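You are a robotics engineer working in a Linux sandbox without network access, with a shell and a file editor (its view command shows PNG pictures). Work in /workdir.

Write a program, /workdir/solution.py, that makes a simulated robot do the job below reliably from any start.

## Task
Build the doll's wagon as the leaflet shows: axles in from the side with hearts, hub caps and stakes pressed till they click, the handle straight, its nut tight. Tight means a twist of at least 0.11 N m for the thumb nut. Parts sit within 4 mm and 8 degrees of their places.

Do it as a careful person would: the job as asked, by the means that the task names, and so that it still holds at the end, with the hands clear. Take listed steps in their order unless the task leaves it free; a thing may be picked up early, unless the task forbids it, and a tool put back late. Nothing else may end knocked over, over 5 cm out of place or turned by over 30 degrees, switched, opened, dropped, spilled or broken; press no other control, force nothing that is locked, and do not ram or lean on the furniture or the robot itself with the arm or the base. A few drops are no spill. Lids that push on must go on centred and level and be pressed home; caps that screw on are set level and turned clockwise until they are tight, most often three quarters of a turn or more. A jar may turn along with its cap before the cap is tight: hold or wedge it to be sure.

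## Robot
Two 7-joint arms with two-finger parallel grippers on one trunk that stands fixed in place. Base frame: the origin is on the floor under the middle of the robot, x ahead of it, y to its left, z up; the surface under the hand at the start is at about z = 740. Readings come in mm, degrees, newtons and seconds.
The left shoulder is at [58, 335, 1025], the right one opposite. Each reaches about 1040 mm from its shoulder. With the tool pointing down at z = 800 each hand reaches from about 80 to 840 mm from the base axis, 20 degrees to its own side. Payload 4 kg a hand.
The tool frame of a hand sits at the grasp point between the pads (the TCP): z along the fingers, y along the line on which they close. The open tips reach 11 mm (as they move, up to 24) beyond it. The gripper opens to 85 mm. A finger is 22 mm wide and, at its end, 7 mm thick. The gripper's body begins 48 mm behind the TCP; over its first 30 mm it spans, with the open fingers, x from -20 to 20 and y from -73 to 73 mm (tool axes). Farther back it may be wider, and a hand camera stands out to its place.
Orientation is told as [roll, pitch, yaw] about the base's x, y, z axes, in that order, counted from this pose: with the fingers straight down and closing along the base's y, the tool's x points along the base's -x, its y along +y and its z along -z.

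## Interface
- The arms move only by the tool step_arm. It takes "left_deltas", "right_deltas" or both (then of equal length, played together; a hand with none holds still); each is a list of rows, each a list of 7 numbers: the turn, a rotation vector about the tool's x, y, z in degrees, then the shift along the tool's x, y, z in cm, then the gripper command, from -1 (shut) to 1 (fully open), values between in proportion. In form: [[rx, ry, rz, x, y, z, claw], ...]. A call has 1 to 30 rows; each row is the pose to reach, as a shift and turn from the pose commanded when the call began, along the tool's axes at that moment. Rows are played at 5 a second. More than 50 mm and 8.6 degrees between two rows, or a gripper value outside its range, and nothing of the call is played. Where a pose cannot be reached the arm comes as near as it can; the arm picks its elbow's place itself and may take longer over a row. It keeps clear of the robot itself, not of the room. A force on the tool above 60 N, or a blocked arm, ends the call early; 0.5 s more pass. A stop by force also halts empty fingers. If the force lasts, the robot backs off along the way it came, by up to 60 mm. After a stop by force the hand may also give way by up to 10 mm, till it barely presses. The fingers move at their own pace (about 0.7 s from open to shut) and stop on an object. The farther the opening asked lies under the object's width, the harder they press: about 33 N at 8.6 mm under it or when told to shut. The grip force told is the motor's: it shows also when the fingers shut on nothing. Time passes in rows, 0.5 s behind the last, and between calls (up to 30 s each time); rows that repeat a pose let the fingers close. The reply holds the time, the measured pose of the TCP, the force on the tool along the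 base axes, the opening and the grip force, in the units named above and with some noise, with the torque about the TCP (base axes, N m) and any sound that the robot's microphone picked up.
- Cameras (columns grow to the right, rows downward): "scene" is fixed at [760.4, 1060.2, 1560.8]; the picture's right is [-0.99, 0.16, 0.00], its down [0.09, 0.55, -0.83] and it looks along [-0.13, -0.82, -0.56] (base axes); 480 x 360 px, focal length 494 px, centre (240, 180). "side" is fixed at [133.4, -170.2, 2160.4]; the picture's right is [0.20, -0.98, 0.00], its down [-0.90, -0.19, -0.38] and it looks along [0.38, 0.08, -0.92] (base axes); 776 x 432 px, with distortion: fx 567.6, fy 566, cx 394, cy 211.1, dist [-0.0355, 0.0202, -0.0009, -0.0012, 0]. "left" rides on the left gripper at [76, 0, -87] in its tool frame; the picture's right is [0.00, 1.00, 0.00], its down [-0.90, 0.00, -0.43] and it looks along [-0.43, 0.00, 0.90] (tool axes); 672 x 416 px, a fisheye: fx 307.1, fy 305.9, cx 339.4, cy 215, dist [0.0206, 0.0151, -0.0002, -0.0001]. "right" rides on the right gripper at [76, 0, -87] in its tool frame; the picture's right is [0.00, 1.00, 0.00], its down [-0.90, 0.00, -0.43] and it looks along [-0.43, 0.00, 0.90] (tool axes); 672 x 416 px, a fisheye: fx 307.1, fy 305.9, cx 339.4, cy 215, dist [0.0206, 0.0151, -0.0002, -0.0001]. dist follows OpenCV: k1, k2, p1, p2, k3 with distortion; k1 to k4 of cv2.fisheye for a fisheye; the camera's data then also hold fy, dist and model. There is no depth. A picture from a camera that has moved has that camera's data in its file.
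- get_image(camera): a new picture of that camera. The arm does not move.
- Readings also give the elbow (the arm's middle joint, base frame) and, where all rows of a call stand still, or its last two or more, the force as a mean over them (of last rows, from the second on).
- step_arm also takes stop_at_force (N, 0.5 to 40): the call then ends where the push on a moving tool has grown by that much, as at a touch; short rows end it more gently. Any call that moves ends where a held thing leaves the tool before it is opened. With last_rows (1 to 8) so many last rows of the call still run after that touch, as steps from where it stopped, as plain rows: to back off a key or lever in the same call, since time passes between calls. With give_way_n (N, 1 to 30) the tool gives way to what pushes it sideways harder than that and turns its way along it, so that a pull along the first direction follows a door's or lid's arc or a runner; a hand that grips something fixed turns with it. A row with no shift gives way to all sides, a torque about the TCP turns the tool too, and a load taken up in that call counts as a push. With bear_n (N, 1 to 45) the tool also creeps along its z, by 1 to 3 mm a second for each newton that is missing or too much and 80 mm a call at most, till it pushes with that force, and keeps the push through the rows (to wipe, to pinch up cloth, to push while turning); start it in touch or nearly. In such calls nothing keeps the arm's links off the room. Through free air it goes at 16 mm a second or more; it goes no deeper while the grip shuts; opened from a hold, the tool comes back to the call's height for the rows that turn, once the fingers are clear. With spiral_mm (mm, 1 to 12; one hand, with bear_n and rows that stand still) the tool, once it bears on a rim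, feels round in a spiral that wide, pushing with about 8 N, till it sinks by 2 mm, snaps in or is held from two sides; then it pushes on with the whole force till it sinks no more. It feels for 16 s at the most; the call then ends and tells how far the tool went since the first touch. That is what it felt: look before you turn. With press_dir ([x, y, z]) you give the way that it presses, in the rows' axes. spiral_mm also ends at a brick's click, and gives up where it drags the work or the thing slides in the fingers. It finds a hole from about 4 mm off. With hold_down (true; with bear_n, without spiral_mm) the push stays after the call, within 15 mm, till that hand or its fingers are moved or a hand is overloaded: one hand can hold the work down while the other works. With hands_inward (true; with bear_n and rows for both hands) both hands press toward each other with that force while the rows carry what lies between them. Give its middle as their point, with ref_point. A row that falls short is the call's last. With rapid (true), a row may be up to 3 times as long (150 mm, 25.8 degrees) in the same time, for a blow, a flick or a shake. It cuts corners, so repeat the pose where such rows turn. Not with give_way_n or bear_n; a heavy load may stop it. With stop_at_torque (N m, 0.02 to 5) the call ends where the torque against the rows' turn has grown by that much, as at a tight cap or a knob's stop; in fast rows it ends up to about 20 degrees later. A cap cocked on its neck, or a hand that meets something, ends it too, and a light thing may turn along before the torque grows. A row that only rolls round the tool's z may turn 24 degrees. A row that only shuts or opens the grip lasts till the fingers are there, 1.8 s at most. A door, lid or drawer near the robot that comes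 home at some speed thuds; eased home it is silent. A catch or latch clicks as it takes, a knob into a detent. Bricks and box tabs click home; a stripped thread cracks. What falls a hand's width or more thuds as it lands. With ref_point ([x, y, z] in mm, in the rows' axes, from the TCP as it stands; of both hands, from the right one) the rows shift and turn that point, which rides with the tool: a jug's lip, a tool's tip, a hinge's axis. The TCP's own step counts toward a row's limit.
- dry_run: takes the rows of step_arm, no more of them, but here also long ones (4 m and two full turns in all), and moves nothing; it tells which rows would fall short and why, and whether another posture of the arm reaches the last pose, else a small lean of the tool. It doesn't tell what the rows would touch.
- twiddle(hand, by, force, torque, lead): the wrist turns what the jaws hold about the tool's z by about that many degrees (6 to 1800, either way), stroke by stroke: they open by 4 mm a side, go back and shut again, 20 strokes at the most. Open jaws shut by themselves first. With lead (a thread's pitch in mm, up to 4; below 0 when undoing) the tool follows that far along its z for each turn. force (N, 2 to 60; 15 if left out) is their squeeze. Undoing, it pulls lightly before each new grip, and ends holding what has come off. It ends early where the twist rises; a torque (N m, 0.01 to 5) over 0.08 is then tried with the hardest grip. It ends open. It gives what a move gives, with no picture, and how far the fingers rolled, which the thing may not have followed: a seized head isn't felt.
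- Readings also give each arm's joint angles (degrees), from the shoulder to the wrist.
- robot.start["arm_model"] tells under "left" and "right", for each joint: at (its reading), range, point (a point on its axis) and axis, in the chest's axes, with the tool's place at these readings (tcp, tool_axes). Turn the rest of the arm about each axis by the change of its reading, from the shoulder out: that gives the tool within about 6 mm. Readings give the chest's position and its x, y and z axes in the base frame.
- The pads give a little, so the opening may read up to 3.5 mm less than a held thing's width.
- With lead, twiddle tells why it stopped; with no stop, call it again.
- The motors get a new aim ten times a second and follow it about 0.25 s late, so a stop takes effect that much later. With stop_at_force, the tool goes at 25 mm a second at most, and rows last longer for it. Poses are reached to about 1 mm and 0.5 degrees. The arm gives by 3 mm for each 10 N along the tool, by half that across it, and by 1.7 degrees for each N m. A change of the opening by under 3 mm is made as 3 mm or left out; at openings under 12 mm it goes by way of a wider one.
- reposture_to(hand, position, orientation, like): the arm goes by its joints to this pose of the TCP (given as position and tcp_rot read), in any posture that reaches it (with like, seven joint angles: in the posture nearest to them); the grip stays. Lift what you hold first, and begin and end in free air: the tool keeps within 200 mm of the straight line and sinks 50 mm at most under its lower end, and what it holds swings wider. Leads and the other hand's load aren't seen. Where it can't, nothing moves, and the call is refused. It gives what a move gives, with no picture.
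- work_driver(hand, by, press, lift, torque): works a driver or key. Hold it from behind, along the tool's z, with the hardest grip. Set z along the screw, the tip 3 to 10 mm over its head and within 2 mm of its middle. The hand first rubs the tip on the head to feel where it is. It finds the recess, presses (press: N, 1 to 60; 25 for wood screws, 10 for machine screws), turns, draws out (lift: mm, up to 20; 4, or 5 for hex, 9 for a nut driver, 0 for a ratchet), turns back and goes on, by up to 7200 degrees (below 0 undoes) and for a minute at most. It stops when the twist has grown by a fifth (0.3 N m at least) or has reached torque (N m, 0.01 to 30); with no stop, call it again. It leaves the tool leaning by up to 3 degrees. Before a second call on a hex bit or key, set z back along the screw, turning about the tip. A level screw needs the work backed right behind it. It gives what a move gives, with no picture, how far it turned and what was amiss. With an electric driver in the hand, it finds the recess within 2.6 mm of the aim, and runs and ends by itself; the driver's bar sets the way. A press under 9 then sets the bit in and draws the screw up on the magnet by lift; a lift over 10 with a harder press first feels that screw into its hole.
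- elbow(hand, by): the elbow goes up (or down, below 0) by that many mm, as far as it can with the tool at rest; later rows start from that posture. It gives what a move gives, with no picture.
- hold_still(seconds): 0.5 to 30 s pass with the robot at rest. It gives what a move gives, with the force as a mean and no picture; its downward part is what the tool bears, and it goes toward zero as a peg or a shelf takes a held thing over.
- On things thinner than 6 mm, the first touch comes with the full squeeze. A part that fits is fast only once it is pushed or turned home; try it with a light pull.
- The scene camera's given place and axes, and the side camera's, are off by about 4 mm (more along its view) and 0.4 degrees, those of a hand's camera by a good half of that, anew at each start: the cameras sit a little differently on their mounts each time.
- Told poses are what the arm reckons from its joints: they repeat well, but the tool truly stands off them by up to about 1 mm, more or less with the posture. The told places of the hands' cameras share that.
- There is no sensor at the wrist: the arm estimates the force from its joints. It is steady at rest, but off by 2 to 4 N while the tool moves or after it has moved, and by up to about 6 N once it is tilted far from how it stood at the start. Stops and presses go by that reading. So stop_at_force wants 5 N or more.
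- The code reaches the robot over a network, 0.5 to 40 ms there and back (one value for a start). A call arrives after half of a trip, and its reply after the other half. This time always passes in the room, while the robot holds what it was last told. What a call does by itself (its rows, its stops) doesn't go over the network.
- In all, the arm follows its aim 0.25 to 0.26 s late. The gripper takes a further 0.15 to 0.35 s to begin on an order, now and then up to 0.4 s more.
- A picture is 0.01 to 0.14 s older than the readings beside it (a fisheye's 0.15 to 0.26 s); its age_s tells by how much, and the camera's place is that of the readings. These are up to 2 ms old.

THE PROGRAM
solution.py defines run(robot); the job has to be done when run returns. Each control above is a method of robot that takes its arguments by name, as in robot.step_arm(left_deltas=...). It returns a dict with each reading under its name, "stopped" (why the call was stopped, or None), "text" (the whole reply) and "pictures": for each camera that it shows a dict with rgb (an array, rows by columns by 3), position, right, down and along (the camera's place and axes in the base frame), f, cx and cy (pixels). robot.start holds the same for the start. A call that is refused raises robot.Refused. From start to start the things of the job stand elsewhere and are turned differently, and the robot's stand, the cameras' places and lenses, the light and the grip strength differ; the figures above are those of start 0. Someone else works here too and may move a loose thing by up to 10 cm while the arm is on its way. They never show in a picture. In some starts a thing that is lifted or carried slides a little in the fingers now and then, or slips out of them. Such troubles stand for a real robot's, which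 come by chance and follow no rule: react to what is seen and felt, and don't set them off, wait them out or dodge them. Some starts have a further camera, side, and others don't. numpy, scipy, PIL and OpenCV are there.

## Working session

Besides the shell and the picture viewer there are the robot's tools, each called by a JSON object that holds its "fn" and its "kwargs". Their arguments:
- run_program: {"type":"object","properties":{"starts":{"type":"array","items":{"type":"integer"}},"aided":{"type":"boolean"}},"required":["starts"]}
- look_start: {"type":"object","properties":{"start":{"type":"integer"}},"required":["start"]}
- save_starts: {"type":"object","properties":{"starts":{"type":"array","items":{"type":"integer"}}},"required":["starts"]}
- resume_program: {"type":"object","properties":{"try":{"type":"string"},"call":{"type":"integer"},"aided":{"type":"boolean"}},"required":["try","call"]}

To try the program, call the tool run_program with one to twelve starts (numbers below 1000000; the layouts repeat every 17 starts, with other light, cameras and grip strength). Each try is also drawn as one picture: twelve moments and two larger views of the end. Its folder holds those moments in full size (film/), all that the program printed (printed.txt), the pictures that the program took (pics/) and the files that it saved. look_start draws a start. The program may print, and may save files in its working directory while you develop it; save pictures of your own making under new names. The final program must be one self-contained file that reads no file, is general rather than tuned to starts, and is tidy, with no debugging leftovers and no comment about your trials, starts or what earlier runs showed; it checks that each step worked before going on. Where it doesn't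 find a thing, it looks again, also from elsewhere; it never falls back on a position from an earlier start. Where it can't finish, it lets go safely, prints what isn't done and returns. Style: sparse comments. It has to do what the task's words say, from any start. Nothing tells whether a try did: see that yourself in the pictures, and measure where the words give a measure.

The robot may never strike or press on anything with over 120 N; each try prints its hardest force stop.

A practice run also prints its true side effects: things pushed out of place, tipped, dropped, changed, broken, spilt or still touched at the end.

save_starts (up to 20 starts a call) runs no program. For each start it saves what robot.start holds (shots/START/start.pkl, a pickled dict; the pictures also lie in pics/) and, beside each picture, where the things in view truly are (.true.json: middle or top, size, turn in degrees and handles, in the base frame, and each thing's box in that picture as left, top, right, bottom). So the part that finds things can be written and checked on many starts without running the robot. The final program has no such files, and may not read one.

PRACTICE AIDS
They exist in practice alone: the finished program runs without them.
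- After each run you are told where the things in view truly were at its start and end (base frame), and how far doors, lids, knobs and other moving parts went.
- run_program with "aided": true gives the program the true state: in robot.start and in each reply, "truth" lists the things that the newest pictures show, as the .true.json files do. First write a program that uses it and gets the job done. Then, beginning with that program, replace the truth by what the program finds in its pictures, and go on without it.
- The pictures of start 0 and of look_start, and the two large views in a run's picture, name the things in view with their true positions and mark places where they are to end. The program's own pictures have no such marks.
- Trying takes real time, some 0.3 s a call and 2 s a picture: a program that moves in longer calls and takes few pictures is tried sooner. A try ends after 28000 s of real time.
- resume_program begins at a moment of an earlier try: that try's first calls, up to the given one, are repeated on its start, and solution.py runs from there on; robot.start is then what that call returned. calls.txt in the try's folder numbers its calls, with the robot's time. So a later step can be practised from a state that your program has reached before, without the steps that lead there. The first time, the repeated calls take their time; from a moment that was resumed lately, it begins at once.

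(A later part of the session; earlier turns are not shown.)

```bash
cd /workdir && cat src/g_build.py src/z_run.py
```

```text
# ---------------------------------------------------------------- building

HEART_SIDE, FAR_SIDE = -HALF_WIDTH, HALF_WIDTH
SEATED, HOME = -6.5, -9.0
RAILS = [("long rail", shift(0, y, 12)) for y in (-42, 42)] + [
    ("short rail", shift(x, 0, 22) @ turn(Z * 90)) for x in (-87, 87)]
TIGHT = 0.17
TAPS = [np.zeros(3)] + [r * spin(Z, a)[0] for r, first in ((1, 0), (2, 30)) for a in range(first, 360, 60)]

TONGUE_END = (158, 0, -35)
TONGUE = Grip(TONGUE_END, *leaning(Z, -X, 60), 24, 12, 20)
OUTLINE = np.vstack([s.corners for s in SHAPES["body"]]
                    + [put(shift(x, 0, AXLE_DEPTH + 2) @ turn(X * 90), SHAPES["wheel"][0].corners) for x in AXLES])
CROSSBAR = Grip((94, 0, 4.5), *leaning(-Z, -X, 40), 48, 9, 16)
ON_DECK = frame((-50, 0, tip_of(0)), -Z, -X)
UPRIGHT = shift(7, 0, -DECK) @ OVER     # the body after it is turned over, in its frame before that


def bore(x, y, way=1):
    """The pose of something on the line of an axle that points to the far side, or with way -1 back."""
    return frame((x, y, AXLE_DEPTH), way * Y, -Z)


def bolster(x):
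    return Grip((x, 28, -56), *leaning(Z, Y, -30), 22, 18, 20)


def spear(wheel, side, roll, depth):
    """An axle that far through a standing wheel; it points a little down, or the wheel would tip and jam on it."""
    way = side * unit(wheel.pose()[:3, 2] * [1, 1, 0])
    tip = wheel.middle() - 7 * way + 0.7 * Z + depth * (way - 0.087 * Z)
    return frame(tip, way - 0.14 * Z, Z) @ turn(Z * roll)


def tipped(degrees, gap=0.0, spun=True):
    """The wagon, held by its tongue and tipped up from where it lay upside down; `gap` over the table."""
    P = shift(-110 * spun) @ about(TONGUE_END, turn(Z * 180 * spun) @ turn(Y * degrees))
    return shift(0, 0, -gap - put(P, OUTLINE)[:, 2].max()) @ P


def buffer(x, y, camera):
    """The tool with its shut fingers across the line of an axle."""
    return frame((x, y, AXLE_DEPTH), Z, camera * Y) @ shift(0, 0, 8 - tip_of(0))


# For each stage of the upturned body: its best place, the room it needs, and poses the left and right hand must take.
FOOT = [box((-112, 112), (-67, 67), (-60, 0)), box((100, 182), (-22, 22), (-60, 0))]
STAGES = {
    "axles": ((490, -150, 0),
              FOOT + [box((-95, 95), (-165, -55), (-75, -13)), box((-85, 85), (-245, -55), (-110, -28))],
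              [buffer(x, -92, 1) for x in AXLES], [bolster(x).T for x in AXLES]),
    "wheels": ((490, -150, 180), FOOT + [box((-105, 105), (-125, 140), (-75, -11))],
               [buffer(x, 62, -1) for x in AXLES], [buffer(x, -92, -1) for x in AXLES]),
    "upright": ((480, -160, 90), [box((-130, 130), (-95, 95), (-120, 0)), box((130, 262), (-55, 55), (-70, 0))],
                [TONGUE.T, TONGUE.T @ HOVER, tipped(68, 40) @ TONGUE.T, tipped(90, 30) @ TONGUE.T,
                 UPRIGHT @ shift(*STUD) @ CROSSBAR.T, frame((94, 42, -125), Z, X)],
                [frame((149, 0, -70), Z, -X), frame((-80, 42, -125), Z, -X)]),
}


class Builder(Handler):
    """The steps of the leaflet."""

    def __init__(self, robot):
        super().__init__(robot)
        self.places, self.fast, self.overview, self.inspected = {}, set(), None, False

    def choose_places(self):
        """Picks for each stage a place within easy reach from which few parts have to be moved."""
        staying = self.loose("stake", "cap", "nut", *FLATS)
        for name, ((x, y, yaw), room, *poses) in STAGES.items():
            stored = [] if name == "upright" else self.of("wheel", "axle")
            fixed = [p for t in self.of("rack", "cradle", "block") + stored + self.fixed for p in t.pieces()]
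            options = []
            for dx, dy, turned in itertools.product(range(-60, 61, 20), range(-140, 101, 20), range(-20, 21, 10)):
                P = level(x + dx, y + dy, yaw + turned) @ OVER
                zone = [(s, P) for s in room]
                if separation(fixed, zone, 0) >= 0:
                    inside = [t for t in staying if separation(t.pieces(), zone, 0) < 0]
                    options.append((np.hypot(dx, dy) / 80 + abs(turned) / 30 + 0.5 * len(inside), P, inside))
            best = np.inf,
            for cost, P, inside in sorted(options, key=lambda option: option[0]):
                if cost < best[0]:
                    cost += sum(self.cost(h, P @ T, 40, fixed) for h, some in zip(self.hands, poses) for T in some)
                    best = min(best, (cost, P, inside), key=lambda option: option[0])
            if best[0] == np.inf:
                raise Trouble("there is no room to work")
            self.places[name], self.zones[name] = best[1], [(s, best[1]) for s in room]
            staying = [t for t in staying if t not in best[2]]

    def stage(self, name):
        """Clears the place of a stage and brings the body there."""
        body = self.body
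        if self.upright():
            self.zones = {name: [(s, body.pose() @ inv(UPRIGHT)) for s in STAGES["upright"][1]]}
            return self.clear(self.zones[name])
        self.zones = {key: self.zones[key] for key in itertools.dropwhile(name.__ne__, self.zones)}
        self.clear(self.zones[name])
        away = inv(self.places[name]) @ body.pose()
        if norm(away[:3, 3]) > 12 or norm(turn_of(away)) > 6 or body.propped:
            self.bring([self.places[name]])

    def see_body(self, hand):
        """Measures where the body stands, from well above."""
        body, before = self.body, self.body.middle()
        across = heading(body.pose()[:3, 1])
        stances = [(across + a + side, tilt) for tilt in (-5, 10, -20, 25) for a in (0, -20, 20, -45, 45) for side in (0, 180)]
        self.overview = self.look_at(hand, before + Z * 20, 250, stances, 0.22)
        if self.overview is None:
            raise Trouble("the wagon cannot be looked at")
        if not self.check(body, [self.overview], least=0.62) or norm(body.middle() - before) > 3:
            body.lost = not self.recognise(body, [self.overview], before, 50)
        if body.lost or norm(body.middle() - before) > 25:
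            raise Trouble("the wagon is not where it was")

    def both_views(self, hand, thing, T):
        """Brings a held thing to a pose; pictures of it by its own hand and, from aslant, by the other."""
        self.travel(hand, T @ inv(thing.T), steady=thing.kind == "axle")
        hand.busy = True
        ahead = heading(np.cross(hand.T[:3, 1], Z))
        turns = (90, 120, 60, 140, 40, 160, 20) if thing.kind in ("axle", "stake") else (45, 30, 65, 90, 0, 120, 150)
        stances = [(ahead + s * a, tilt) for tilt in (-22, -8, -34, 10) for a in turns for s in (1, -1)]
        other = self.other(hand)
        side = self.look(other) if other.busy else self.look_at(other, T[:3, 3] - 15 * Z, 235, stances, 0.15)
        return [self.look(hand)] + [side] * bool(side)

    def in_hand(self, thing, views, target):
        """Measures how a held thing, which may have slid in the fingers, stands to its target."""
        before = thing.T
        starts = [turn(Y * a) @ T for T in guesses(thing) + [shift(0, 0, 8) @ before] for a in (0, -7, 7)]
        snug = self.match(thing, views, SNUG, 8)[1]
        self.match_best(thing, starts, views, SLID, 12)
        gain = self.match(thing, views, SLID, 4)[1] - snug
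        if gain < 9 + (0 if len(self.load(thing)) > 1 else 1.5 * norm((thing.T - before)[:3, 3])):
            thing.T = before
        if self.match(thing, views, SNUG, 8, target)[0] < 0.45:
            thing.T = before
            raise Trouble(f"the {thing.kind} sits askew in the fingers")

    def still_there(self, views):
        self.body.lost = self.doubt(self.body, views)
        if self.body.lost:
            raise Trouble("the wagon is not where it was")

    def present(self, hand, thing, place):
        """Brings a held thing to a place in the body's frame and measures both again there."""
        views = self.both_views(hand, thing, self.body.pose() @ place)
        self.still_there(views)
        self.in_hand(thing, views, self.body)

    def insert(self, hand, thing, goal, way, start, slack, spread=2.0):
        """Slides a held thing `start` mm along `way` to its goal; where it butts, it tries round about."""
        self.make_way(hand)
        across = frame((0, 0, 0), way, np.roll(way, 1) + 0.1)
        for tap in TAPS:
            T = shift(*put(across, tap * spread)) @ goal @ inv(thing.T)
            self.settle(hand, shift(*-way * start) @ T)
            self.line(hand, T, 1.5, stop_at_force=5)
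            if (T - hand.T)[:3, 3] @ way < slack:
                return
            self.line(hand, shift(*-way * (start + 4)) @ T, 8)
        raise Trouble(f"the {thing.kind} does not go in")

    def release(self, hand, thing, place, back=HOVER):
        thing.on, thing.T = self.body, place
        self.let_go(hand, back)
        self.confirm(thing, [self.look(hand)])

    def sits(self, thing, views):
        place = thing.T
        seen = self.check(thing, views, (3, 3, 3, 4, 4, 4), 8, 0.45) and norm(put(thing.T - place, thing.centre)) < 5
        thing.T = place
        return seen

    def confirm(self, thing, views):
        """Makes sure that a fitted part is at its place: if it is not seen there, that it lies nowhere else.
        A wheel may be anywhere along its axle."""
        place, expected = thing.T, thing.pose()
        if self.sits(thing, views) or self.sits(thing, self.watch(thing.middle(), distance=220)):
            return
        thing.move_to(None)
        try:
            self.locate(thing)
            off = put(inv(expected), thing.middle()) - thing.centre
            astray = norm(off * (1, 1, 0.15 if thing.kind == "wheel" else 1)) > 5
        except Trouble:
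            astray = False
        if astray:
            self.fast.discard(thing)
            raise Trouble(f"the {thing.kind} is not at its place")
        thing.on, thing.T, thing.lost = self.body, place, False

    def confirm_rails(self):
        """Where a long rail has come off, the short ones over it have to come off too."""
        try:
            for thing in (t for t in self.of(*FLATS) if t.on is self.body):
                self.confirm(thing, [self.overview])
        finally:
            for rail in self.of("short rail") if self.loose("long rail") else ():
                rail.propped |= rail.on is self.body
                rail.move_to(None)

    def part(self, kind, place):
        """The part that is fitted at a place of the body, or None."""
        return next((t for t in self.of(kind) if t.on is self.body and norm((t.T - place)[:3, 3]) < 15), None)

    def press(self, ways, most):
        """Pushes on with these hands, each its way, till something clicks."""
        clicks = self.clicks
        for _ in range(0, most, 2):
            stopped = self.lines({hand: shift(*2 * way) @ hand.aim for hand, way in ways.items()}, 2)
            if stopped or self.clicks > clicks or any(hand.force @ way < -50 for hand, way in ways.items()):
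                break
        return self.clicks > clicks

    def wheel_on_axle(self):
        """An axle in the left hand, the wheel on it and where that stood; it is speared unless it is on already."""
        left = self.left
        for axle, wheel in itertools.product(self.loose("axle"), self.loose("wheel")):
            x, y, z = put(inv(axle.pose()), wheel.middle())
            if np.hypot(x, y) < 12 and -SHAFT < z < 0 and abs(wheel.T[:3, 2] @ axle.T[:3, 2]) > 0.85:
                wheel.on, wheel.T = axle, shift(0, 0, z)
        for wheel in (t for t in self.of("wheel") if t.on in self.of("axle")):
            stood = wheel.pose()
            if wheel.on.on is None:
                self.fetch("axle", [self.body.pose() @ shift(0, 0, -60) @ bore(0, -70)], among=[wheel.on])
            return wheel.on, wheel, stood
        around = self.obstacles(left, self.of("axle"))
        spears = []
        for roll, wheel, side in itertools.product((0, 15, -15), self.loose("wheel"), (1, -1)):
            path = [(solid, spear(wheel, side, roll, -12)) for solid in SHAPES["axle"]]
            if abs(wheel.pose()[2, 2]) < 0.15 and separation(path, around, 4) >= 4:
                spears.append((spear(wheel, side, roll, 25), wheel, side, roll))
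        hemmed = [wheel for wheel in self.loose("wheel") if self.ease(wheel, wheel.pose()) > 1.5]
        goals = [goal for goal, wheel, *_ in spears if wheel in hemmed]
        if self.daring or not self.choose(self.loose("axle"), goals):
            goals = [goal for goal, *_ in spears]
        _, axle, goal = self.fetch("axle", goals)
        wheel, *how = next(rest for T, *rest in spears if T is goal)
        views = self.both_views(left, axle, shift(0, 0, 35) @ spear(wheel, *how, -25))
        wheel.lost = not any(self.check(wheel, views, (give, give, 0.1, 2, 2, 5), 2 * give) for give in (5, 12))
        if wheel.lost:
            raise Trouble("the wheel is not where it was")
        self.in_hand(axle, views, wheel)
        self.make_way(left)
        self.settle(left, spear(wheel, *how, -8) @ inv(axle.T))
        self.line(left, spear(wheel, *how, 25) @ inv(axle.T), 2.5, stop_at_force=5)
        stood, wheel.on, wheel.T = wheel.T, axle, shift(0, 0, -18)
        self.line(left, left.aim @ axle.T @ turn(Z * -how[1]) @ TIP_UP @ turn(Z * how[1]) @ inv(axle.T), 5)
        self.lift(left, 70)
        return axle, wheel, stood

    def fit_axle(self, x):
        left, right, body = *self.hands, self.body
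        self.stage("axles")
        self.see_body(right)
        axle, wheel, stood = self.wheel_on_axle()
        held = inv(axle.T)[2, 3] + 10
        self.travel(left, body.pose() @ shift(0, 0, -70) @ bore(40, -110) @ inv(axle.T) @ turn(Y * 5), steady=True)
        for by in (33, -36):
            self.settle(left, left.aim @ turn(Y * by))
        views = self.both_views(left, axle, body.pose() @ shift(0, 0, -30) @ bore(x, HEART_SIDE - 50))
        along = [shift(0, 0, z) for z in range(int(held), 0, 4)]
        if self.match_best(wheel, along, views, (2, 2, 5, 8, 8, 0), 10)[0] < 0.4:
            wheel.on, wheel.T, wheel.lost = None, stood, True
            raise Trouble("the wheel is not on the axle")
        self.still_there(views)
        self.in_hand(axle, views, body)

        right.busy = True
        self.reach(right, body, bolster(x), STILL)
        right.opening, way, depth = 50, body.pose()[:3, 1], -inv(axle.T)[2, 3] - 38
        self.insert(left, axle, body.pose() @ bore(x, HEART_SIDE + depth), way, depth + 4, depth - 30)
        depth += (left.aim @ axle.T - body.pose() @ bore(x, HEART_SIDE + depth))[:3, 3] @ way
        pinched = (inv(body.pose()) @ left.aim @ inv(left.held))[1, 3] - HEART_SIDE
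        for stroke in [(100 - depth) / 2] * 2:
            start = body.pose() @ bore(x, HEART_SIDE + pinched - stroke) @ left.held
            self.grip(left, 20)
            self.settle(left, start)
            self.grip(left, 0)
            self.line(left, shift(*way * stroke) @ start, 2.5, stop_at_force=10)
            depth += (left.aim - start)[:3, 3] @ way
< truncated lines 285-319 >
...]
        goals = [self.body.pose() @ shift(0, 4) @ place for place in places]
        _, thing, goal = self.fetch(kind, goals, right.pieces(self.behind(right, x, 0), 0))
        place = places[goal is goals[1]]
        self.present(left, thing, shift(0, start + 20, -22) @ place)
        self.push_home(right, x)
        self.insert(left, thing, self.body.pose() @ place, -self.body.pose()[:3, 1], start, slack)
        return thing

    def fit_wheel(self, x):
        wheel = self.slip_on("wheel", x, FAR_SIDE + 8, 31, 4)
        self.release(self.left, wheel, bore(x, FAR_SIDE + 8, -1) @ shift(-1.5))
        self.lift(self.right, 60)

    def fit_cap(self, x):
        left, right, body = *self.hands, self.body
        cap = self.part("cap", bore(x, FAR_SIDE + 15))
        if cap:
            self.see_body(right)
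            self.push_home(right, x)
        else:
            cap = self.slip_on("cap", x, FAR_SIDE + 14, 17, 5.5)
            self.release(left, cap, bore(x, FAR_SIDE + 16, -1))
        self.grip(left, 0)
        outside, way = body.pose() @ buffer(x, FAR_SIDE + 51, -1), body.pose()[:3, 1]
        self.travel(left, shift(0, 0, 50) @ outside)
        self.settle(left, outside)
        self.line(left, shift(*-way * 8) @ outside, 3, stop_at_force=6)
        starts = {left: shift(*way * 7) @ left.aim, right: shift(*-way * 7) @ right.aim}
        self.lines({left: shift(*-way * 6) @ left.aim, right: shift(*way * 6) @ right.aim}, 2)
        clicked = self.press({left: -way, right: way}, 20)
        self.lines(starts, 3)
        self.lines({hand: shift(0, 0, 60) @ hand.aim for hand in starts}, 20)
        for hand in starts:
            hand.busy, hand.free = False, hand.aim
        if not clicked:
            self.see_body(left)
            self.confirm(cap, [self.overview])
            raise Trouble("the hub cap did not click")
        self.fast.add(cap)

    def turn_over(self):
        """Stands the wagon on its rear end by the tongue, turns it about and lets it down on its wheels."""
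        left, body = self.left, self.body
        self.stage("upright")
        self.take(left, body, TONGUE, lift=False)
        start, tool = body.pose(), inv(body.T)
        if self.play({left: [start @ tipped(68 * s, 1.5, False) @ tool for s in eased(18)]}):
            raise Trouble("the wagon could not be raised")
        self.lift(left, 40)
        self.travel(left, start @ tipped(68, 40) @ tool, steady=True)
        self.settle(left, start @ tipped(90, 30) @ tool)
        self.line(left, start @ tipped(90, 8) @ tool, 10, stop_at_force=10)
        self.line(left, start @ tipped(90, -1) @ tool, 2, stop_at_force=6)
        self.play({left: [start @ shift(258 * np.sin(np.radians(25 * s))) @ tipped(90 + 25 * s) @ tool
                          for s in eased(8)]}, stop_at_force=15)
        T = inv(start) @ left.aim
        hinge = put(T @ body.T, TONGUE_END)
        self.play({left: [start @ shift(0, 0, put(tipped(115 + 65 * s), TONGUE_END)[2] - hinge[2])
                          @ about(hinge, turn(Y * 10 * s)) @ T for s in eased(24)]})
        body.on, body.T = None, start @ UPRIGHT
        self.let_go(left)
        self.locate(body)
        if not self.upright():
            raise Trouble("the wagon did not come down on its wheels")

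    def fetch_for(self, kind, places, helper=None):
        """Takes a part for one of these places on the wagon, leaving room for a helping hand at a pose."""
        self.stage("upright")
        self.see_body(self.right)
        self.confirm_rails()
        goals = [self.body.pose() @ place for place in places]
        crowd = [] if helper is None else self.right.pieces(self.body.pose() @ helper, 0)
        hand, thing, goal = self.fetch(kind, goals, crowd)
        return hand, thing, next(place for place, T in zip(places, goals) if T is goal)

    def seat_stake(self, corner):
        hand, stake, place = self.fetch_for("stake", twins("stake", frame((*corner, HOME), -Z, X)))
        self.present(hand, stake, shift(0, 0, 40) @ place)
        self.insert(hand, stake, self.body.pose() @ place, -Z, 13, 5, 1.8)
        self.release(hand, stake, shift(0, 0, SEATED - HOME) @ place)

    def press_stakes(self, y):
        """Presses the front and the rear stake of a side home, each hand keeping the wagon down for the other."""
        self.stage("upright")
        self.see_body(self.right)
        pair = sorted((self.part("stake", shift(x, y, HOME)) for x in (-87, 87)), key=lambda t: -t.middle()[1])
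        for stake in pair:
            self.confirm(stake, [self.overview])
        tops, overs = [put(t.pose(), (0, 0, -48)) for t in pair], {}
        for hand, top in zip(self.hands, tops):
            self.grip(hand, 0)
            outward, around = unit(top - np.mean(tops, 0)), self.obstacles(hand, pair)
            poses = [frame(top + Z * (tip_of(0) + 5), -Z, spin(Z, a) @ outward) for a in (0, -30, 30, -60, 60, -90, 90)]
            overs[hand] = min(poses, key=lambda T: round(self.cost(hand, T, 0, around), 1))
            self.travel(hand, shift(0, 0, 30) @ overs[hand])
            hand.busy = True
        self.lines(overs, 15)
        due = self.clicks + len(set(pair) - self.fast)
        self.lines({hand: shift(0, 0, -12) @ T for hand, T in overs.items()}, 2)
        for hand, stake in zip(self.hands, pair):
            if self.clicks < due and stake not in self.fast and self.press({hand: -Z}, 22):
                self.fast.add(stake)
            self.line(hand, shift(0, 0, -12) @ overs[hand], 4)
        if self.clicks >= due:
            self.fast.update(pair)
        self.lines({hand: shift(0, 0, 3) @ T for hand, T in overs.items()}, 3)
        self.lines({hand: shift(0, 0, 50) @ T for hand, T in overs.items()}, 20)
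        for hand, stake in zip(self.hands, pair):
            hand.busy, hand.free = False, hand.aim
            stake.T = shift(0, 0, HOME - stake.T[2, 3]) @ stake.T
        if not self.fast.issuperset(pair):
            raise Trouble("a stake did not click")

    def fit_rail(self, kind, place):
        hand, rail, place = self.fetch_for(kind, twins(kind, place))
        self.present(hand, rail, shift(0, 0, 60 - place[2, 3]) @ place)
        self.insert(hand, rail, shift(0, 0, -0.5) @ self.body.pose() @ place, -Z, 43.5 - place[2, 3], 7)
        self.release(hand, rail, place)

    def fit_handle(self):
        left, right, body = *self.hands, self.body
        _, handle, place = self.fetch_for("handle", [shift(*STUD)], ON_DECK)
        self.present(left, handle, shift(0, 0, 45) @ place)
        self.grip(right, 0)
        deck = body.pose() @ ON_DECK
        self.travel(right, shift(0, 0, 55) @ deck)
        right.busy = True
        self.settle(right, shift(0, 0, 4) @ deck)
        self.line(right, shift(0, 0, -7) @ deck, 2)
        T = body.pose() @ place @ inv(handle.T)
        self.settle(left, shift(0, 0, 26) @ T)
        self.line(left, shift(0, 0, 14) @ T, 1.5, stop_at_force=5)
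        if (left.T - T)[2, 3] > 16.5:
            self.play({left: [left.aim] * 3}, bear_n=8, spiral_mm=4)
            left.aim = left.T
        self.line(left, shift(0, 0, (T - left.aim)[2, 3] - 0.5) @ left.aim, 2.5, stop_at_force=6)
        if (left.T - T)[2, 3] > 5:
            raise Trouble("the handle does not go on its stud")
        handle.on, handle.T = body, place
        self.let_go(left)
        self.lift(right, 60)

    def see_handle(self, hand):
        """Measures how the handle hangs on its stud."""
        handle = self.part("handle", shift(*STUD))
        self.see_body(hand)
        before = handle.T
        for droop, swing in itertools.product((8, 0), (0, -12, 12)):
            handle.T = shift(*STUD) @ shift(0, 0, droop / 4) @ turn(Z * swing) @ turn(Y * droop)
            if self.check(handle, [self.overview], (1, 1, 2, 2, 6, 10), 12, 0.6) and norm(handle.T[:2, 3] - STUD[:2]) < 4:
                return
        handle.T = before
        self.confirm(handle, [self.overview])

    def hold_handle(self):
        """The left hand takes the handle by its crossbar and holds it level and straight."""
        left, handle = self.left, self.part("handle", shift(*STUD))
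        self.reach(left, handle, CROSSBAR, (2, 2, 3, 2, 10, 10))
        left.busy, left.opening, handle.T = True, CROSSBAR.opening, shift(*STUD)
        self.line(left, handle.pose() @ CROSSBAR.T, 3)

    def fit_nut(self):
        left, right, body = *self.hands, self.body
        nut = self.part("nut", shift(*STUD) @ shift(0, 0, 12))
        self.see_handle(left)
        if nut:
            self.hold_handle()
        else:
            _, nut, place = self.fetch_for("nut", [shift(*STUD) @ shift(0, 0, 16)])
            self.hold_handle()
            self.present(right, nut, shift(0, 0, 40) @ place)
            T = body.pose() @ place @ inv(nut.T)
            self.settle(right, shift(0, 0, 10) @ T)
            self.line(right, T, 1.5, stop_at_force=6)
            self.play({right: [shift(*2.5 * np.sin(np.pi * s) * spin(Z, 1080 * s)[0]) @ right.aim
                               for s in np.linspace(0, 1, 28)]})
            nut.on, nut.T = body, place
        self.screw(nut)
        self.let_go(right)
        self.let_go(left)

    def screw(self, nut):
        """Turns the nut in strokes short enough to keep the fingers off the front rail, till it is tight."""
        right = self.right
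        self.grip(right, 36)
        for stroke in range(60):
            T = self.body.pose() @ frame(put(nut.T, (0, 0, 7 + tip_of(24))), -Z, -X) @ turn(Z * -35)
            if norm((T - right.T)[:3, 3]) > 20:
                self.travel(right, T @ HOVER)
            self.line(right, T, 25)
            if stroke == 3 and not self.sits(nut, [self.look(self.left), self.look(right)]):
                self.let_go(right)
                self.let_go(self.left)
                self.confirm(nut, [self.look(self.left)])
                raise Trouble("the nut was not seen on its stud")
            reply = self.call("twiddle", hand="right", by=70, lead=1.25, torque=TIGHT)
            right.aim, right.claw, right.opening = right.T, 36 / 42.5 - 1, 38
            if "torque asked for" in (reply["stopped"] or ""):
                nut.T = shift(0, 0, STUD[2] + 9 - nut.T[2, 3]) @ nut.T
                self.fast.add(nut)
                return
            nut.T = shift(0, 0, -0.24 * (nut.T[2, 3] > STUD[2] + 9)) @ nut.T
        raise Trouble("the nut does not get tight")

    def inspect(self):
        """Tightening the nut drags the body along its axles, so the wheels are nudged up against it again."""
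        right = self.right
        self.see_body(right)
        for x in () if self.daring else AXLES:
            beside = self.body.pose() @ frame((x, FAR_SIDE + 39, AXLE_DEPTH + 14 + tip_of(0)), -Z, Y)
            if self.cost(right, beside, 0, self.obstacles(right)) < np.inf:
                self.grip(right, 0)
                self.travel(right, beside @ HOVER)
                self.settle(right, beside)
                self.line(right, beside @ shift(-18), 2, stop_at_force=8)
                self.line(right, beside, 4)
                self.lift(right, 70)
                self.see_body(right)
        self.confirm_rails()
        self.inspected = True

    def steps(self):
        """The steps that are still to do, in the leaflet's order, as (name, method, arguments)."""
        ends, sides = dict(zip(AXLES, ("front", "rear"))), {42: "left", -42: "right"}
        for x, end in ends.items():
            if not self.part("axle", bore(x, HEART_SIDE - 14 + SHAFT)):
                yield f"{end} axle", self.fit_axle, x
        for x, end in ends.items():
            if not self.part("wheel", bore(x, FAR_SIDE + 7)):
                yield f"second {end} wheel", self.fit_wheel, x
        for x, end in ends.items():
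            if self.part("cap", bore(x, FAR_SIDE + 15)) not in self.fast:
                yield f"{end} hub cap", self.fit_cap, x
        if not self.upright():
            yield "turning the wagon over", self.turn_over
        for x, y in CORNERS:
            if not self.part("stake", shift(x, y, HOME)):
                yield f"{'front' if x > 0 else 'rear'} {sides[y]} stake", self.seat_stake, (x, y)
        for y, side in sides.items():
            if any(self.part("stake", shift(x, y, HOME)) not in self.fast for x in (-87, 87)):
                yield f"pressing the {side} stakes", self.press_stakes, y
        for name, (kind, place) in zip(("right", "left", "rear", "front"), RAILS):
            if not self.part(kind, place):
                yield f"{name} rail", self.fit_rail, kind, place
        if not self.part("handle", shift(*STUD)):
            yield "handle", self.fit_handle
        if self.part("nut", shift(*STUD) @ shift(0, 0, 12)) not in self.fast:
            yield "thumb nut", self.fit_nut
        if not self.inspected:
            yield "last check", self.inspect

    def tidy_up(self):
        """Frees the hands after a step that went wrong and finds what has got lost. An axle with its wheel on
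        is hard to pick up, so it waits in the hand."""
        kept = [t for t in self.of("axle") if t.on is self.left and len(self.load(t)) > 1 and self.daring < 2]
        self.free_hands(kept)
        for axle in kept:
            self.travel(self.left, self.places["axles"] @ shift(0, 0, -150) @ bore(40, -250) @ turn(Y * 3) @ inv(axle.T), steady=True)
            self.left.busy = True
        if not self.body.lost:
            self.attempt(self.see_body, self.right)
        for thing in sorted((t for t in self.things if t.lost), key=lambda t: t is not self.body):
            self.locate(thing)

    def build(self):
        failures = {}
        for name, step, *arguments in iter(lambda: next(self.steps(), None), None):
            self.daring = 0.6 * failures.get(name, 0)
            trouble = self.attempt(step, *arguments)
            for hand in self.hands:
                hand.busy &= bool(trouble)
            while trouble:
                print(f"{name}: {trouble}")
                failures[name] = failures.get(name, 0) + 1
                if failures[name] > 7:
                    return
                self.daring = 0.6 * failures[name]
                trouble = self.attempt(self.tidy_up)

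    @staticmethod
    def attempt(action, *arguments):
        """Does something; returns the trouble it ran into, if any."""
        try:
            action(*arguments)
        except Exception as trouble:
            return trouble
        return None


def run(robot):
    job = Builder(robot)
    trouble = job.attempt(job.survey) and job.attempt(job.survey) or job.attempt(job.choose_places)
    if trouble:
        print(f"Nothing is done: {trouble}.")
    else:
        job.build()
        job.attempt(job.free_hands)
        undone = [name for name, *_ in job.steps()]
        print(f"Not done: {', '.join(undone)}." if undone else "The wagon is built.")
    for hand in job.hands:
        job.attempt(job.park, hand)
```

```bash
cd /workdir && sed -n 280,325p src/g_build.py; cat src/f_handle.py
```

```text
            self.grip(left, 20)
            self.settle(left, start)
            self.grip(left, 0)
            self.line(left, shift(*way * stroke) @ start, 2.5, stop_at_force=10)
            depth += (left.aim - start)[:3, 3] @ way
        axle.move_to(body)
        wheel.move_to(body)
        self.let_go(left)
        axle.T, wheel.T = bore(x, HEART_SIDE - 14 + SHAFT), bore(x, HEART_SIDE - 7) @ shift(-1.5)
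        self.push_home(left, x, SHAFT - 14 - depth)
        self.lift(left, 60)
        left.busy = False
        self.let_go(right)
        self.see_body(right)
        for part in (axle, wheel):
            self.confirm(part, [self.overview])

    def behind(self, hand, x, gap):
        """The tool's pose with the shut fingers that far from the head of an axle that is home."""
        return self.body.pose() @ buffer(x, HEART_SIDE - 37 - gap, hand.side)

    def push_home(self, hand, x, out=0.0):
        """Pushes an axle that stands out by so much home with the shut fingers, which stay behind its head."""
        self.grip(hand, 0)
        self.travel(hand, shift(0, 0, 50) @ self.behind(hand, x, out + 20))
        hand.busy = True
        self.settle(hand, self.behind(hand, x, out + 20))
        for gap, pace, force in ((6, 5, 9), (0.5, 2, 6)):
            self.line(hand, self.behind(hand, x, gap), pace, stop_at_force=force)
        if norm((hand.T - self.behind(hand, x, 0))[:3, 3]) > 6:
            raise Trouble("the axle does not slide home")

    def slip_on(self, kind, x, y, start, slack):
        """Puts a wheel or a cap on the far end of an axle, which the right hand backs."""
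        left, right = self.hands
        self.stage("wheels")
        self.see_body(right)
        for wheel in filter(None, (self.part("wheel", bore(end, FAR_SIDE + 7)) for end in AXLES)):
            self.confirm(wheel, [self.overview])
        places = [bore(x, y, -1) @ turn(Z * a) for a in (0, 180)]
        goals = [self.body.pose() @ shift(0, 4) @ place for place in places]
        _, thing, goal = self.fetch(kind, goals, right.pieces(self.behind(right, x, 0), 0))
        place = places[goal is goals[1]]
        self.present(left, thing, shift(0, start + 20, -22) @ place)
        self.push_home(right, x)
        self.insert(left, thing, self.body.pose() @ place, -self.body.pose()[:3, 1], start, slack)


# ---------------------------------------------------------------- handling

HOVER = shift(0, 0, -65)
TILTS = (0, 15, -15, 25, -30, 35, 45, 53, 60)
SQUARE, ASKEW = (0, 180), (30, -30, 50, -50, 150, 210, 130, 230)
LEVEL = (140, 180, 180)

# How each kind may be held: the point, the width there, how far under it the tips go, the turns of the closing
# line from its y axis and, if the hold will do to fit it, the least, best and most angle from its z to the tool's.
HOLDS = {
    "wheel": [((0, 0, -6), 56, depth, [0], (40, 90, 95)) for depth in (9, 5)],
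    "axle": [((0, 0, z), 6, depth, [0], (57, 68, 92)) for depth in (10, 5.5) for z in (-90, -112)],
    "cap": [((0, 0, -6.5), 17.6, 5.2, [0], (33, 45, 55)), ((0, 0, -11.5), 17.6, 9, [0], (70, 90, 95))],
    "stake": [((0, 0, -15), 17, 6, [0], None), ((0, 0, -34), 9.8, 4.6, [0], (36, 45, 55)),
              ((0, 0, -15), 17, 2.5, [0], None), ((0, 0, -24), 48, 4.5, (90, 270), None),
              ((0, 0, -15), 17, 6, ASKEW[:4], None)],
    "long rail": [((x, 0, 5), 22, 3.3, SQUARE, LEVEL) for x in (0, 25, -25)]
                 + [((x, 0, 5), 22, 3.3, SQUARE + ASKEW, None) for x in (0, 55, -55)],
    "short rail": [((0, 0, 5), 22, 3.3, SQUARE, LEVEL)] + [((x, 0, 5), 22, 3.3, SQUARE + ASKEW, None) for x in (0, 35, -35)],
    "handle": [((x, 0, 4.5), 22, 2.8, SQUARE + ASKEW, None) for x in (50, 20)]
              + [((2, 0, 4.5), 22, 2.8, SQUARE, LEVEL), ((94, 0, 4.5), 48, 2.8, SQUARE, None)],
    "nut": [((0, 0, 7), 24.2, 5, [0], None), ((0, 0, 7), 24.2, 0, [0], (177, 180, 180))],
}
EDGE_HOLDS = [((x, y, 5), 10, 2, SQUARE, None) for x in (0, 25, -25) for y in (5, -5)]
ROLLS = {"axle": (0, 10, -10, 20, -20), "wheel": (0, 12, -12)}
TIP_UP = shift(25) @ about((0, 0, -18), turn(Y * 14))
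DETOURS = {"axle": [shift(0, 0, -50), TIP_UP]}
# What has fallen the wrong way up is let go aslant, so that it topples.
ASLANT = {"cap": LIES["cap"][2][0], "nut": shift(-3.5, 0, 5.5) @ turn(Y * 30),
          **dict.fromkeys(FLATS[:2], shift(0, 3, 8.5) @ turn(X * 50))}
FITTERS = {"wheel": ["left"], "axle": ["left"], "cap": ["left"], "handle": ["left"], "nut": ["right"]}


class Grip:
    """Where the tool is, in a thing's frame, when the finger tips reach `beyond` past a point of it."""

    def __init__(self, point, along, camera, width, beyond, spare=14, aside=0.0):
        self.T = self.held = frame(point, along, camera) @ shift(aside, 0, beyond - tip_of(width))
        self.width, self.opening, self.twin, self.penalty = width, min(width + spare, 85), np.eye(4), 0.0

    def stages(self):
        """Openings, with the tool's pose for each. The tips sink as they close, so to sweep a flat thing
        square the hand starts low and rises."""
        if self.held is self.T:
            return [(self.opening, self.T)]
        widths = np.linspace(self.opening, self.width, 5)
        return [(w, self.T @ shift(0, 0, tip_of(self.width) - tip_of(to))) for w, to in zip(widths, widths[1:])]


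CARRY = [Grip((-62, 0, -56), Z, s * Y, 22, 30, 20) for s in (1, -1)]
DRAW = [Grip((124, 0, -35), -Z, s * X, 24, 5) for s in (1, -1)]


def leaning(down, toward, tilt):
    """The tool's z and x with the camera toward `toward` and that side tilted up."""
    c, s = np.cos(np.radians(tilt)), np.sin(np.radians(tilt))
    return c * down + s * toward, c * toward - s * down


def pinch(pose, point, width, depth, skew, tilt, spare):
    """A grip with a level closing line whose lowest corner is `depth` under the point."""
    c, s = np.cos(np.radians(tilt)), abs(np.sin(np.radians(tilt)))
    aside = np.clip(11 - depth * s, 0, 11) * min(1, abs(tilt) / 30)
    toward = spin(Z, skew) @ unit(np.cross(Z, pose[:3, 1 if abs(pose[2, 1]) < 0.7 else 2]))
    along, camera = leaning(-Z, toward, tilt) @ pose[:3, :3]
    return Grip(point, along, camera, width, (depth - (11 - aside) * s) / c, spare, aside * np.sign(tilt))


def twins(kind, T):
    """The poses that a thing cannot be told from T in; a round thing's have their y axis level."""
    if kind in FLATS:
        return [T] if kind == "handle" else [T, T @ turn(Z * 180)]
    poses = [T] + {"wheel": [T @ OVER], "nut": [T @ shift(0, 0, 14) @ OVER]}.get(kind, [])
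    if abs(T[2, 2]) > 0.9:
        return [frame(P[:3, 3], P[:3, 2], spin(Z, a)[0]) for P in poses for a in range(0, 360, 15)]
    return [frame(P[:3, 3], P[:3, 2], s * Z) for P in poses for s in (1, -1)]


def awry(kind, T):
    return T[2, 2] > 0.8 if kind == "cap" else kind in ASLANT and abs(T[2, 2]) < 0.7


def grips(kind, T, fitting):
    """The grips on a thing that lies at T; with `fitting`, only those that will do to fit it."""
    for pose in twins(kind, T)[:1 if kind in FLATS else None]:
        holds = [hold for hold in (HOLDS[kind] if abs(pose[2, 1]) < 0.7 else EDGE_HOLDS) if hold[-1] or not fitting]
        for rank, (point, width, depth, skews, slants) in enumerate(holds):
            depth = min(depth, put(pose, point)[2] - TABLE - 1.4)
            for skew, tilt, tight, roll in itertools.product(skews, TILTS, (False, True), ROLLS.get(kind, [0])):
                askew = skew in ASKEW
                spare = (7 if tight else 14) + (8 if width > 50 else 0) + (abs(wrap(2 * skew)) / 2.7 if askew else 0)
                if depth < 0 or fitting and askew:
                    continue
                grip = pinch(pose, point, width, depth, skew, tilt, spare)
                grip.twin = inv(T) @ pose @ turn(Z * roll)
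                grip.penalty = 0.2 * rank + 0.6 * tight + 1.5 * askew + abs(roll) / 25
                slant = angle(grip.T[:3, 2], Z)
                if askew:
                    grip.held = pinch(pose, point, width, depth, 180 * round(skew / 180), tilt, spare).T
                if not fitting or slants[0] <= slant <= slants[2]:
                    grip.penalty += abs(slant - slants[1]) / 40 if fitting else abs(tilt) / 60
                    yield grip


class Handler(Finder):
    """Takes things, puts them down and keeps the work place clear."""

    def __init__(self, robot):
        super().__init__(robot)
        self.zones, self.daring, self.dice = {}, 0.0, np.random.default_rng(1)

    def loose(self, *kinds):
        return [t for t in self.of(*kinds) if t.on is None and not t.lost]

    def fitters(self, kind):
        return [h for h in self.hands if h.name in FITTERS.get(kind, [h.name])]

    def stance(self, hand, T, opening, obstacles, bound=np.inf):
        """The cost of coming to T along the tool and leaving so."""
        cost = self.cost(hand, T, opening, obstacles)
        return cost + self.cost(hand, T @ HOVER, opening, obstacles) if cost < bound else np.inf

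    def takes(self, thing, hands, options, where=None, more=()):
        """The (cost, hand, grip) by which a thing can be taken where it is, or at `where`."""
        start = thing.pose() if where is None else where
        own = [(s, start @ inv(thing.pose()) @ P) for t in self.load(thing) for s, P in t.pieces()]
        around = {hand: self.obstacles(hand, [thing]) + own + list(more) for hand in hands}
        for grip in sorted(options, key=lambda g: g.penalty):
            for hand in hands:
                cost = grip.penalty + self.stance(hand, start @ grip.twin @ grip.stages()[0][1], grip.opening, around[hand])
                if cost < np.inf:
                    squared = [(s, start @ grip.twin @ grip.T @ inv(grip.held)) for s in thing.solids]
                    sweeps = grip.held is not grip.T and separation(squared, self.clutter(thing), 0) < 0
                    yield cost + 2 * sweeps + self.daring * self.dice.random(), hand, grip

    def ease(self, thing, where, more=()):
        """What it costs to take a thing from a place so that it can be fitted."""
        takes = self.takes(thing, self.fitters(thing.kind), grips(thing.kind, where, True), where, more)
        return min((take[0] for take in itertools.islice(takes, 4)), default=8)

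    def plan(self, thing, takes, goals, crowd=()):
        """The best (cost, hand, grip, goal) to bring a thing to one of the goals, or None."""
        best, known = (np.inf,), {}
        around = {hand: self.obstacles(hand, [thing]) + list(crowd) for hand in self.hands}
        for cost, hand, grip in sorted(takes, key=lambda take: take[0]):
            for goal in goals if cost < best[0] else ():
                T = goal @ grip.held
                key = hand, grip.opening, *np.round(T[:3] * [20, 20, 20, 1]).ravel()
                if key not in known:
                    known[key] = self.stance(hand, T, grip.opening, around[hand], best[0] - cost)
                    known[key] += self.daring * self.dice.random() + 0.8 * max(hand.side * T[1, 2], 0)
                    if any(hand.posture(goal @ P @ grip.held, 1)[1] >= 1 for P in DETOURS.get(thing.kind, [])):
                        known[key] = np.inf
                if cost + known[key] < best[0]:
                    best = cost + known[key], hand, grip, goal
        return best if best[0] < np.inf else None

    def reach(self, hand, thing, grip, give=FLAT):
        """Brings the open fingers round a thing, by sight, and shuts them."""
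        self.grip(hand, max(grip.opening, 55))
        self.travel(hand, thing.pose() @ grip.T @ HOVER)
        view, before = self.look(hand), thing.middle()
        if not thing.rides(self.body) and self.has_moved(self.body, [view]):
            self.body.lost = True
            raise Trouble("the wagon is not where it was")
        if not self.check(thing, [view], give, least=0.55) or norm(thing.middle() - before) > 7:
            thing.lost = thing.on is None
            raise Trouble(f"the {thing.kind} is not where it was")
        for stage, (opening, place) in enumerate(grip.stages()):
            T = thing.pose() @ place
            self.grip(hand, opening)
            if stage == 0:
                self.settle(hand, T @ shift(0, 0, -35))
            if self.line(hand, T, 10, stop_at_force=12) and norm(hand.T[:3, 3] - T[:3, 3]) > 3:
                thing.lost = thing.on is None
                raise Trouble(f"the fingers met something at the {thing.kind}")
        self.grip(hand, 0)
        if not -4.5 < hand.width - grip.width < (3 if grip.held is grip.T else 20):
            self.grip(hand, grip.opening)
            thing.lost = thing.on is None
            raise Trouble(f"the fingers missed the {thing.kind}")

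    def take(self, hand, thing, grip, lift=True):
        for rider in self.load(thing):
            rider.T = inv(grip.twin) @ rider.T if rider.on is thing else rider.T
        thing.T = thing.T @ grip.twin
        self.reach(hand, thing, grip)
        error = inv(hand.T) @ thing.pose() @ grip.T
        thing.on, thing.propped = hand, False
        thing.T = shift(error[0, 3], 0, error[2, 3]) @ turn(Y * turn_of(error)[1]) @ inv(grip.held)
        hand.opening, hand.held = grip.opening, grip.held
        if lift:
            self.lift(hand, 60)

    def lift(self, hand, height):
        def fine(T):
            q, strain = hand.posture(T)
            return strain < 1 and separation(hand.pieces(T, q=q), self.other(hand).pieces(), 15) >= 15

        above = shift(0, 0, height) @ hand.aim
        if not fine(above):
            self.settle(hand, shift(0, 0, 20) @ hand.aim)
            drawn_in = (self.raised(hand, above, 0) or [above])[0]
            above = drawn_in if fine(drawn_in) else hand.aim @ shift(0, 0, 20 - height)
        if self.line(hand, above, 15):
            raise Trouble("stopped while lifting")
        hand.free = hand.aim

    def let_go(self, hand, back=HOVER):
        self.grip(hand, hand.opening)
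        self.line(hand, hand.aim @ back)
        hand.busy, hand.free = False, hand.aim

    def set_down(self, hand, thing, goal):
        T = goal @ inv(thing.T)
        self.travel(hand, shift(0, 0, 45) @ T, steady=thing is self.body or len(self.load(thing)) > 1)
        self.line(hand, shift(0, 0, 8) @ T, 10, stop_at_force=12)
        self.line(hand, shift(0, 0, -1) @ T, 4, stop_at_force=8)
        self.leave(hand, thing, goal)

    def leave(self, hand, thing, goal):
        thing.on, thing.T = None, goal
        self.let_go(hand)
        self.grip(hand, max(hand.opening, 55))
        topples = thing.kind in ASLANT and abs(goal[2, 2]) < 0.9
        thing.lost = topples or not self.check(thing, [self.look(hand)], least=0.55)
        if thing.lost:
            self.locate(thing)

    def upright(self):
        return self.body.pose()[2, 2] > 0.9

    def bring(self, goals):
        """Carries the wagon or, once it is on its wheels, draws it by the tongue to one of these places."""
        body, upright = self.body, self.upright()
        choice = self.plan(body, self.takes(body, self.idle(), DRAW if upright else CARRY), goals)
        if choice is None:
            raise Trouble("the wagon cannot be moved")
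        _, hand, grip, goal = choice
        self.take(hand, body, grip, lift=not upright)
        if not upright:
            return self.set_down(hand, body, goal)
        self.line(hand, goal @ inv(body.T), 6)
        self.leave(hand, body, body.pose())

    def spots(self, thing, movers):
        """Poses on the table, outside the work zones, where a thing has room; the best first."""
        cell, corner = 4.0, np.array([100, self.middle - 700])
        free = np.ones((250, 350), np.uint8)
        for solid, T in self.clutter(thing, *self.hands) + sum(self.zones.values(), []):
            cells = ((put(T, solid.corners)[:, :2] - corner) / cell).astype(np.int32)
            cv2.fillConvexPoly(free, cv2.convexHull(cells[:, ::-1].copy()), 0)
        room = cv2.distanceTransform(free, cv2.DIST_L2, 5) * cell
        grid = np.array(list(itertools.product(range(290, 760, 20), self.middle + np.arange(-480, 500, 20))))
        spans = [np.min([abs(norm(grid - h.shoulder[:2], axis=1) - 480) for h in hands], 0)
                 for hands in (movers, self.fitters(thing.kind))]
        far = sum(np.maximum(span - 130, 0) / 100 + 9 * (span > 250) for span in spans)
        far = far + norm(grid - thing.middle()[:2], axis=1) / 600
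        options = []
        laden = int(len(self.load(thing)) > 1)
        shape = np.vstack([put(inv(thing.pose()) @ T, s.skin) for t in self.load(thing) for s, T in t.pieces()])
        lies = [(lie, len(yaws) > 1) for lie, _, yaws in LIES[thing.kind][laden:2 if thing.kind == "cap" else laden + 1]]
        for rank, (lie, turns) in enumerate([(ASLANT[thing.kind], True)] if awry(thing.kind, thing.pose()) else lies):
            for yaw in range(0, 360, 30) if turns else [0]:
                skin = put(turn(Z * yaw) @ lie, shape)[::3, :2]
                gap = room[tuple(((grid[:, None] + skin - corner) / cell).astype(int).T)].min(0)
                score = far + 12 / np.minimum(gap + 0.1, 45) + 9 * (gap < 16) + 0.3 * self.dice.random(len(grid))
                options += [(score[i] + 0.1 * rank, level(*grid[i], yaw) @ lie) for i in np.argsort(score)[:12] if score[i] < 9]
        return [T for _, T in sorted(options, key=lambda option: option[0])]

    def place_for(self, thing, takes):
        """The plan to put a thing where it is out of the way and easy to take for fitting, or None."""
        zones = sum(self.zones.values(), [])
        takes = sorted(takes, key=lambda take: take[0])
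        slants = [(hand, *grip.T[2, :3].round(1)) for _, hand, grip in takes]
        takes = [take for i, take in enumerate(takes) if i < 12 or slants.index(slants[i]) == i]
        best = np.inf, None
        for rank, spot in enumerate(self.spots(thing, {hand for _, hand, _ in takes}) if takes else []):
            if best[0] < 1.2 + rank / 15 + self.daring or rank > 70:
                break
            ease = self.ease(thing, spot, zones)
            choice = ease < best[0] and self.plan(thing, takes, twins(thing.kind, spot))
            if choice and ease + (choice[0] - takes[0][0]) / 2 < best[0]:
                best = ease + (choice[0] - takes[0][0]) / 2, choice
        return best[1]

    def move_aside(self, thing):
        """Moves a thing to a better place or, where it is hemmed in, one of its neighbours."""
        near = {t: separation(t.pieces(), thing.pieces(), 70) for t in self.loose(*HOLDS) if t is not thing}
        neighbours = sorted((t for t in near if near[t] < 70 and t.kind not in ("wheel", "axle")), key=near.get)
        for mover in self.burden(thing) + [thing] + neighbours:
            if mover is thing or self.daring or not self.burden(mover):
                takes = list(self.takes(mover, self.idle(), grips(mover.kind, mover.pose(), False)))
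                choice = self.place_for(mover, takes)
                if choice:
                    _, hand, grip, goal = choice
                    self.take(hand, mover, grip)
                    return self.set_down(hand, mover, goal)
        home, away = self.body.pose(), self.room_for(thing)
        if not away:
            thing.lost = True
            raise Trouble(f"the {thing.kind} cannot be taken")
        self.bring(away)
        self.locate(thing)
        self.move_aside(thing)
        self.bring([home])

    def room_for(self, thing):
        """Places to which the wagon can slide to get clear of a thing that it hems in."""
        wagon, others = [p for t in self.load(self.body) for p in t.pieces()], self.clutter(self.body)

        def gap(by, pieces):
            return separation([(s, shift(*by) @ P) for s, P in wagon], pieces, 70)

        least = min(gap(0 * X, others), 4) - 1.5
        for far in (80, 140, 200) * int(gap(0 * X, thing.pieces()) < 50):
            ways = [by for by in (far * spin(Z, a)[0] for a in range(0, 360, 20)) if gap(by, thing.pieces()) >= 70
                    and all(gap(by * s, others) >= least for s in np.linspace(0.1, 1, 8))]
            if ways:
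                return [shift(*by) @ self.body.pose() for by in ways]
        return []

    def burden(self, thing):
        """The things that lean on a flat one."""
        return [t for t in self.loose(*HOLDS) if thing.kind in FLATS and t.propped and t.middle()[2] > thing.middle()[2]
                and separation(t.pieces(), thing.pieces(), 4) < 4]

    def clear(self, zone):
        for _ in range(20):
            inside = [t for t in self.loose("stake", "cap", "nut", *FLATS) if separation(t.pieces(), zone, 0) < 0]
            if not inside:
                return
            self.move_aside(min(inside, key=lambda t: t.kind in FLATS))
        raise Trouble("the work place cannot be cleared")

    def choose(self, things, goals, crowd=()):
        """The best (thing, hand, grip, goal) for fitting one of the things, or None."""
        plans = {t: self.plan(t, self.takes(t, self.fitters(t.kind), grips(t.kind, t.pose(), True)), goals, crowd)
                 for t in things if t.kind in ("axle", "wheel") or not t.propped and not self.burden(t)}
        thing = min(filter(plans.get, plans), key=lambda t: plans[t][0], default=None)
        return thing and (thing, *plans[thing][1:])

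    def fetch(self, kind, goals, crowd=(), among=None):
        """Takes a thing of a kind so that it can be brought to one of the goals; returns hand, thing and goal."""
        for _ in range(5):
            things = sorted(among or self.loose(kind), key=lambda t: (t.propped, len(self.burden(t))))
            choice = self.choose(things, goals, crowd)
            if choice:
                thing, hand, grip, goal = choice
                self.take(hand, thing, grip)
                return hand, thing, goal
            if things:
                self.move_aside(things[self.dice.integers(len(things)) if self.daring else 0])
        raise Trouble(f"no {kind} can be brought to its place")

    def drop_off(self, hand, thing):
        """Puts down what a hand still holds: at a free place if it can, else straight down."""
        grip = Grip((0, 0, 0), Z, X, 0, 0, hand.opening)
        grip.held = inv(thing.T)
        choice = thing is not self.body and self.place_for(thing, [(0, hand, grip)])
        if choice and not self.daring > 2:
            self.set_down(hand, thing, choice[3])
            thing.lost = True
            return
        self.line(hand, shift(0, 0, TABLE + 25 - hand.T[2, 3]) @ hand.aim, 8, stop_at_force=8)
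        self.lose(hand)
        self.let_go(hand)

    def free_hands(self, keep=()):
        for hand in self.hands:
            if not self.load(hand) and hand.claw == -1 and hand.width > 1.5:
                self.grip(hand, min(hand.width + 14, 85))
            if norm(hand.T[:3, 3] - hand.free[:3, 3]) > 5 and not self.body.rides(hand):
                self.line(hand, hand.free, 12)
            hand.busy = False
        for thing in self.things:
            if thing.on in self.hands and thing not in keep:
                self.drop_off(thing.on, thing)
```

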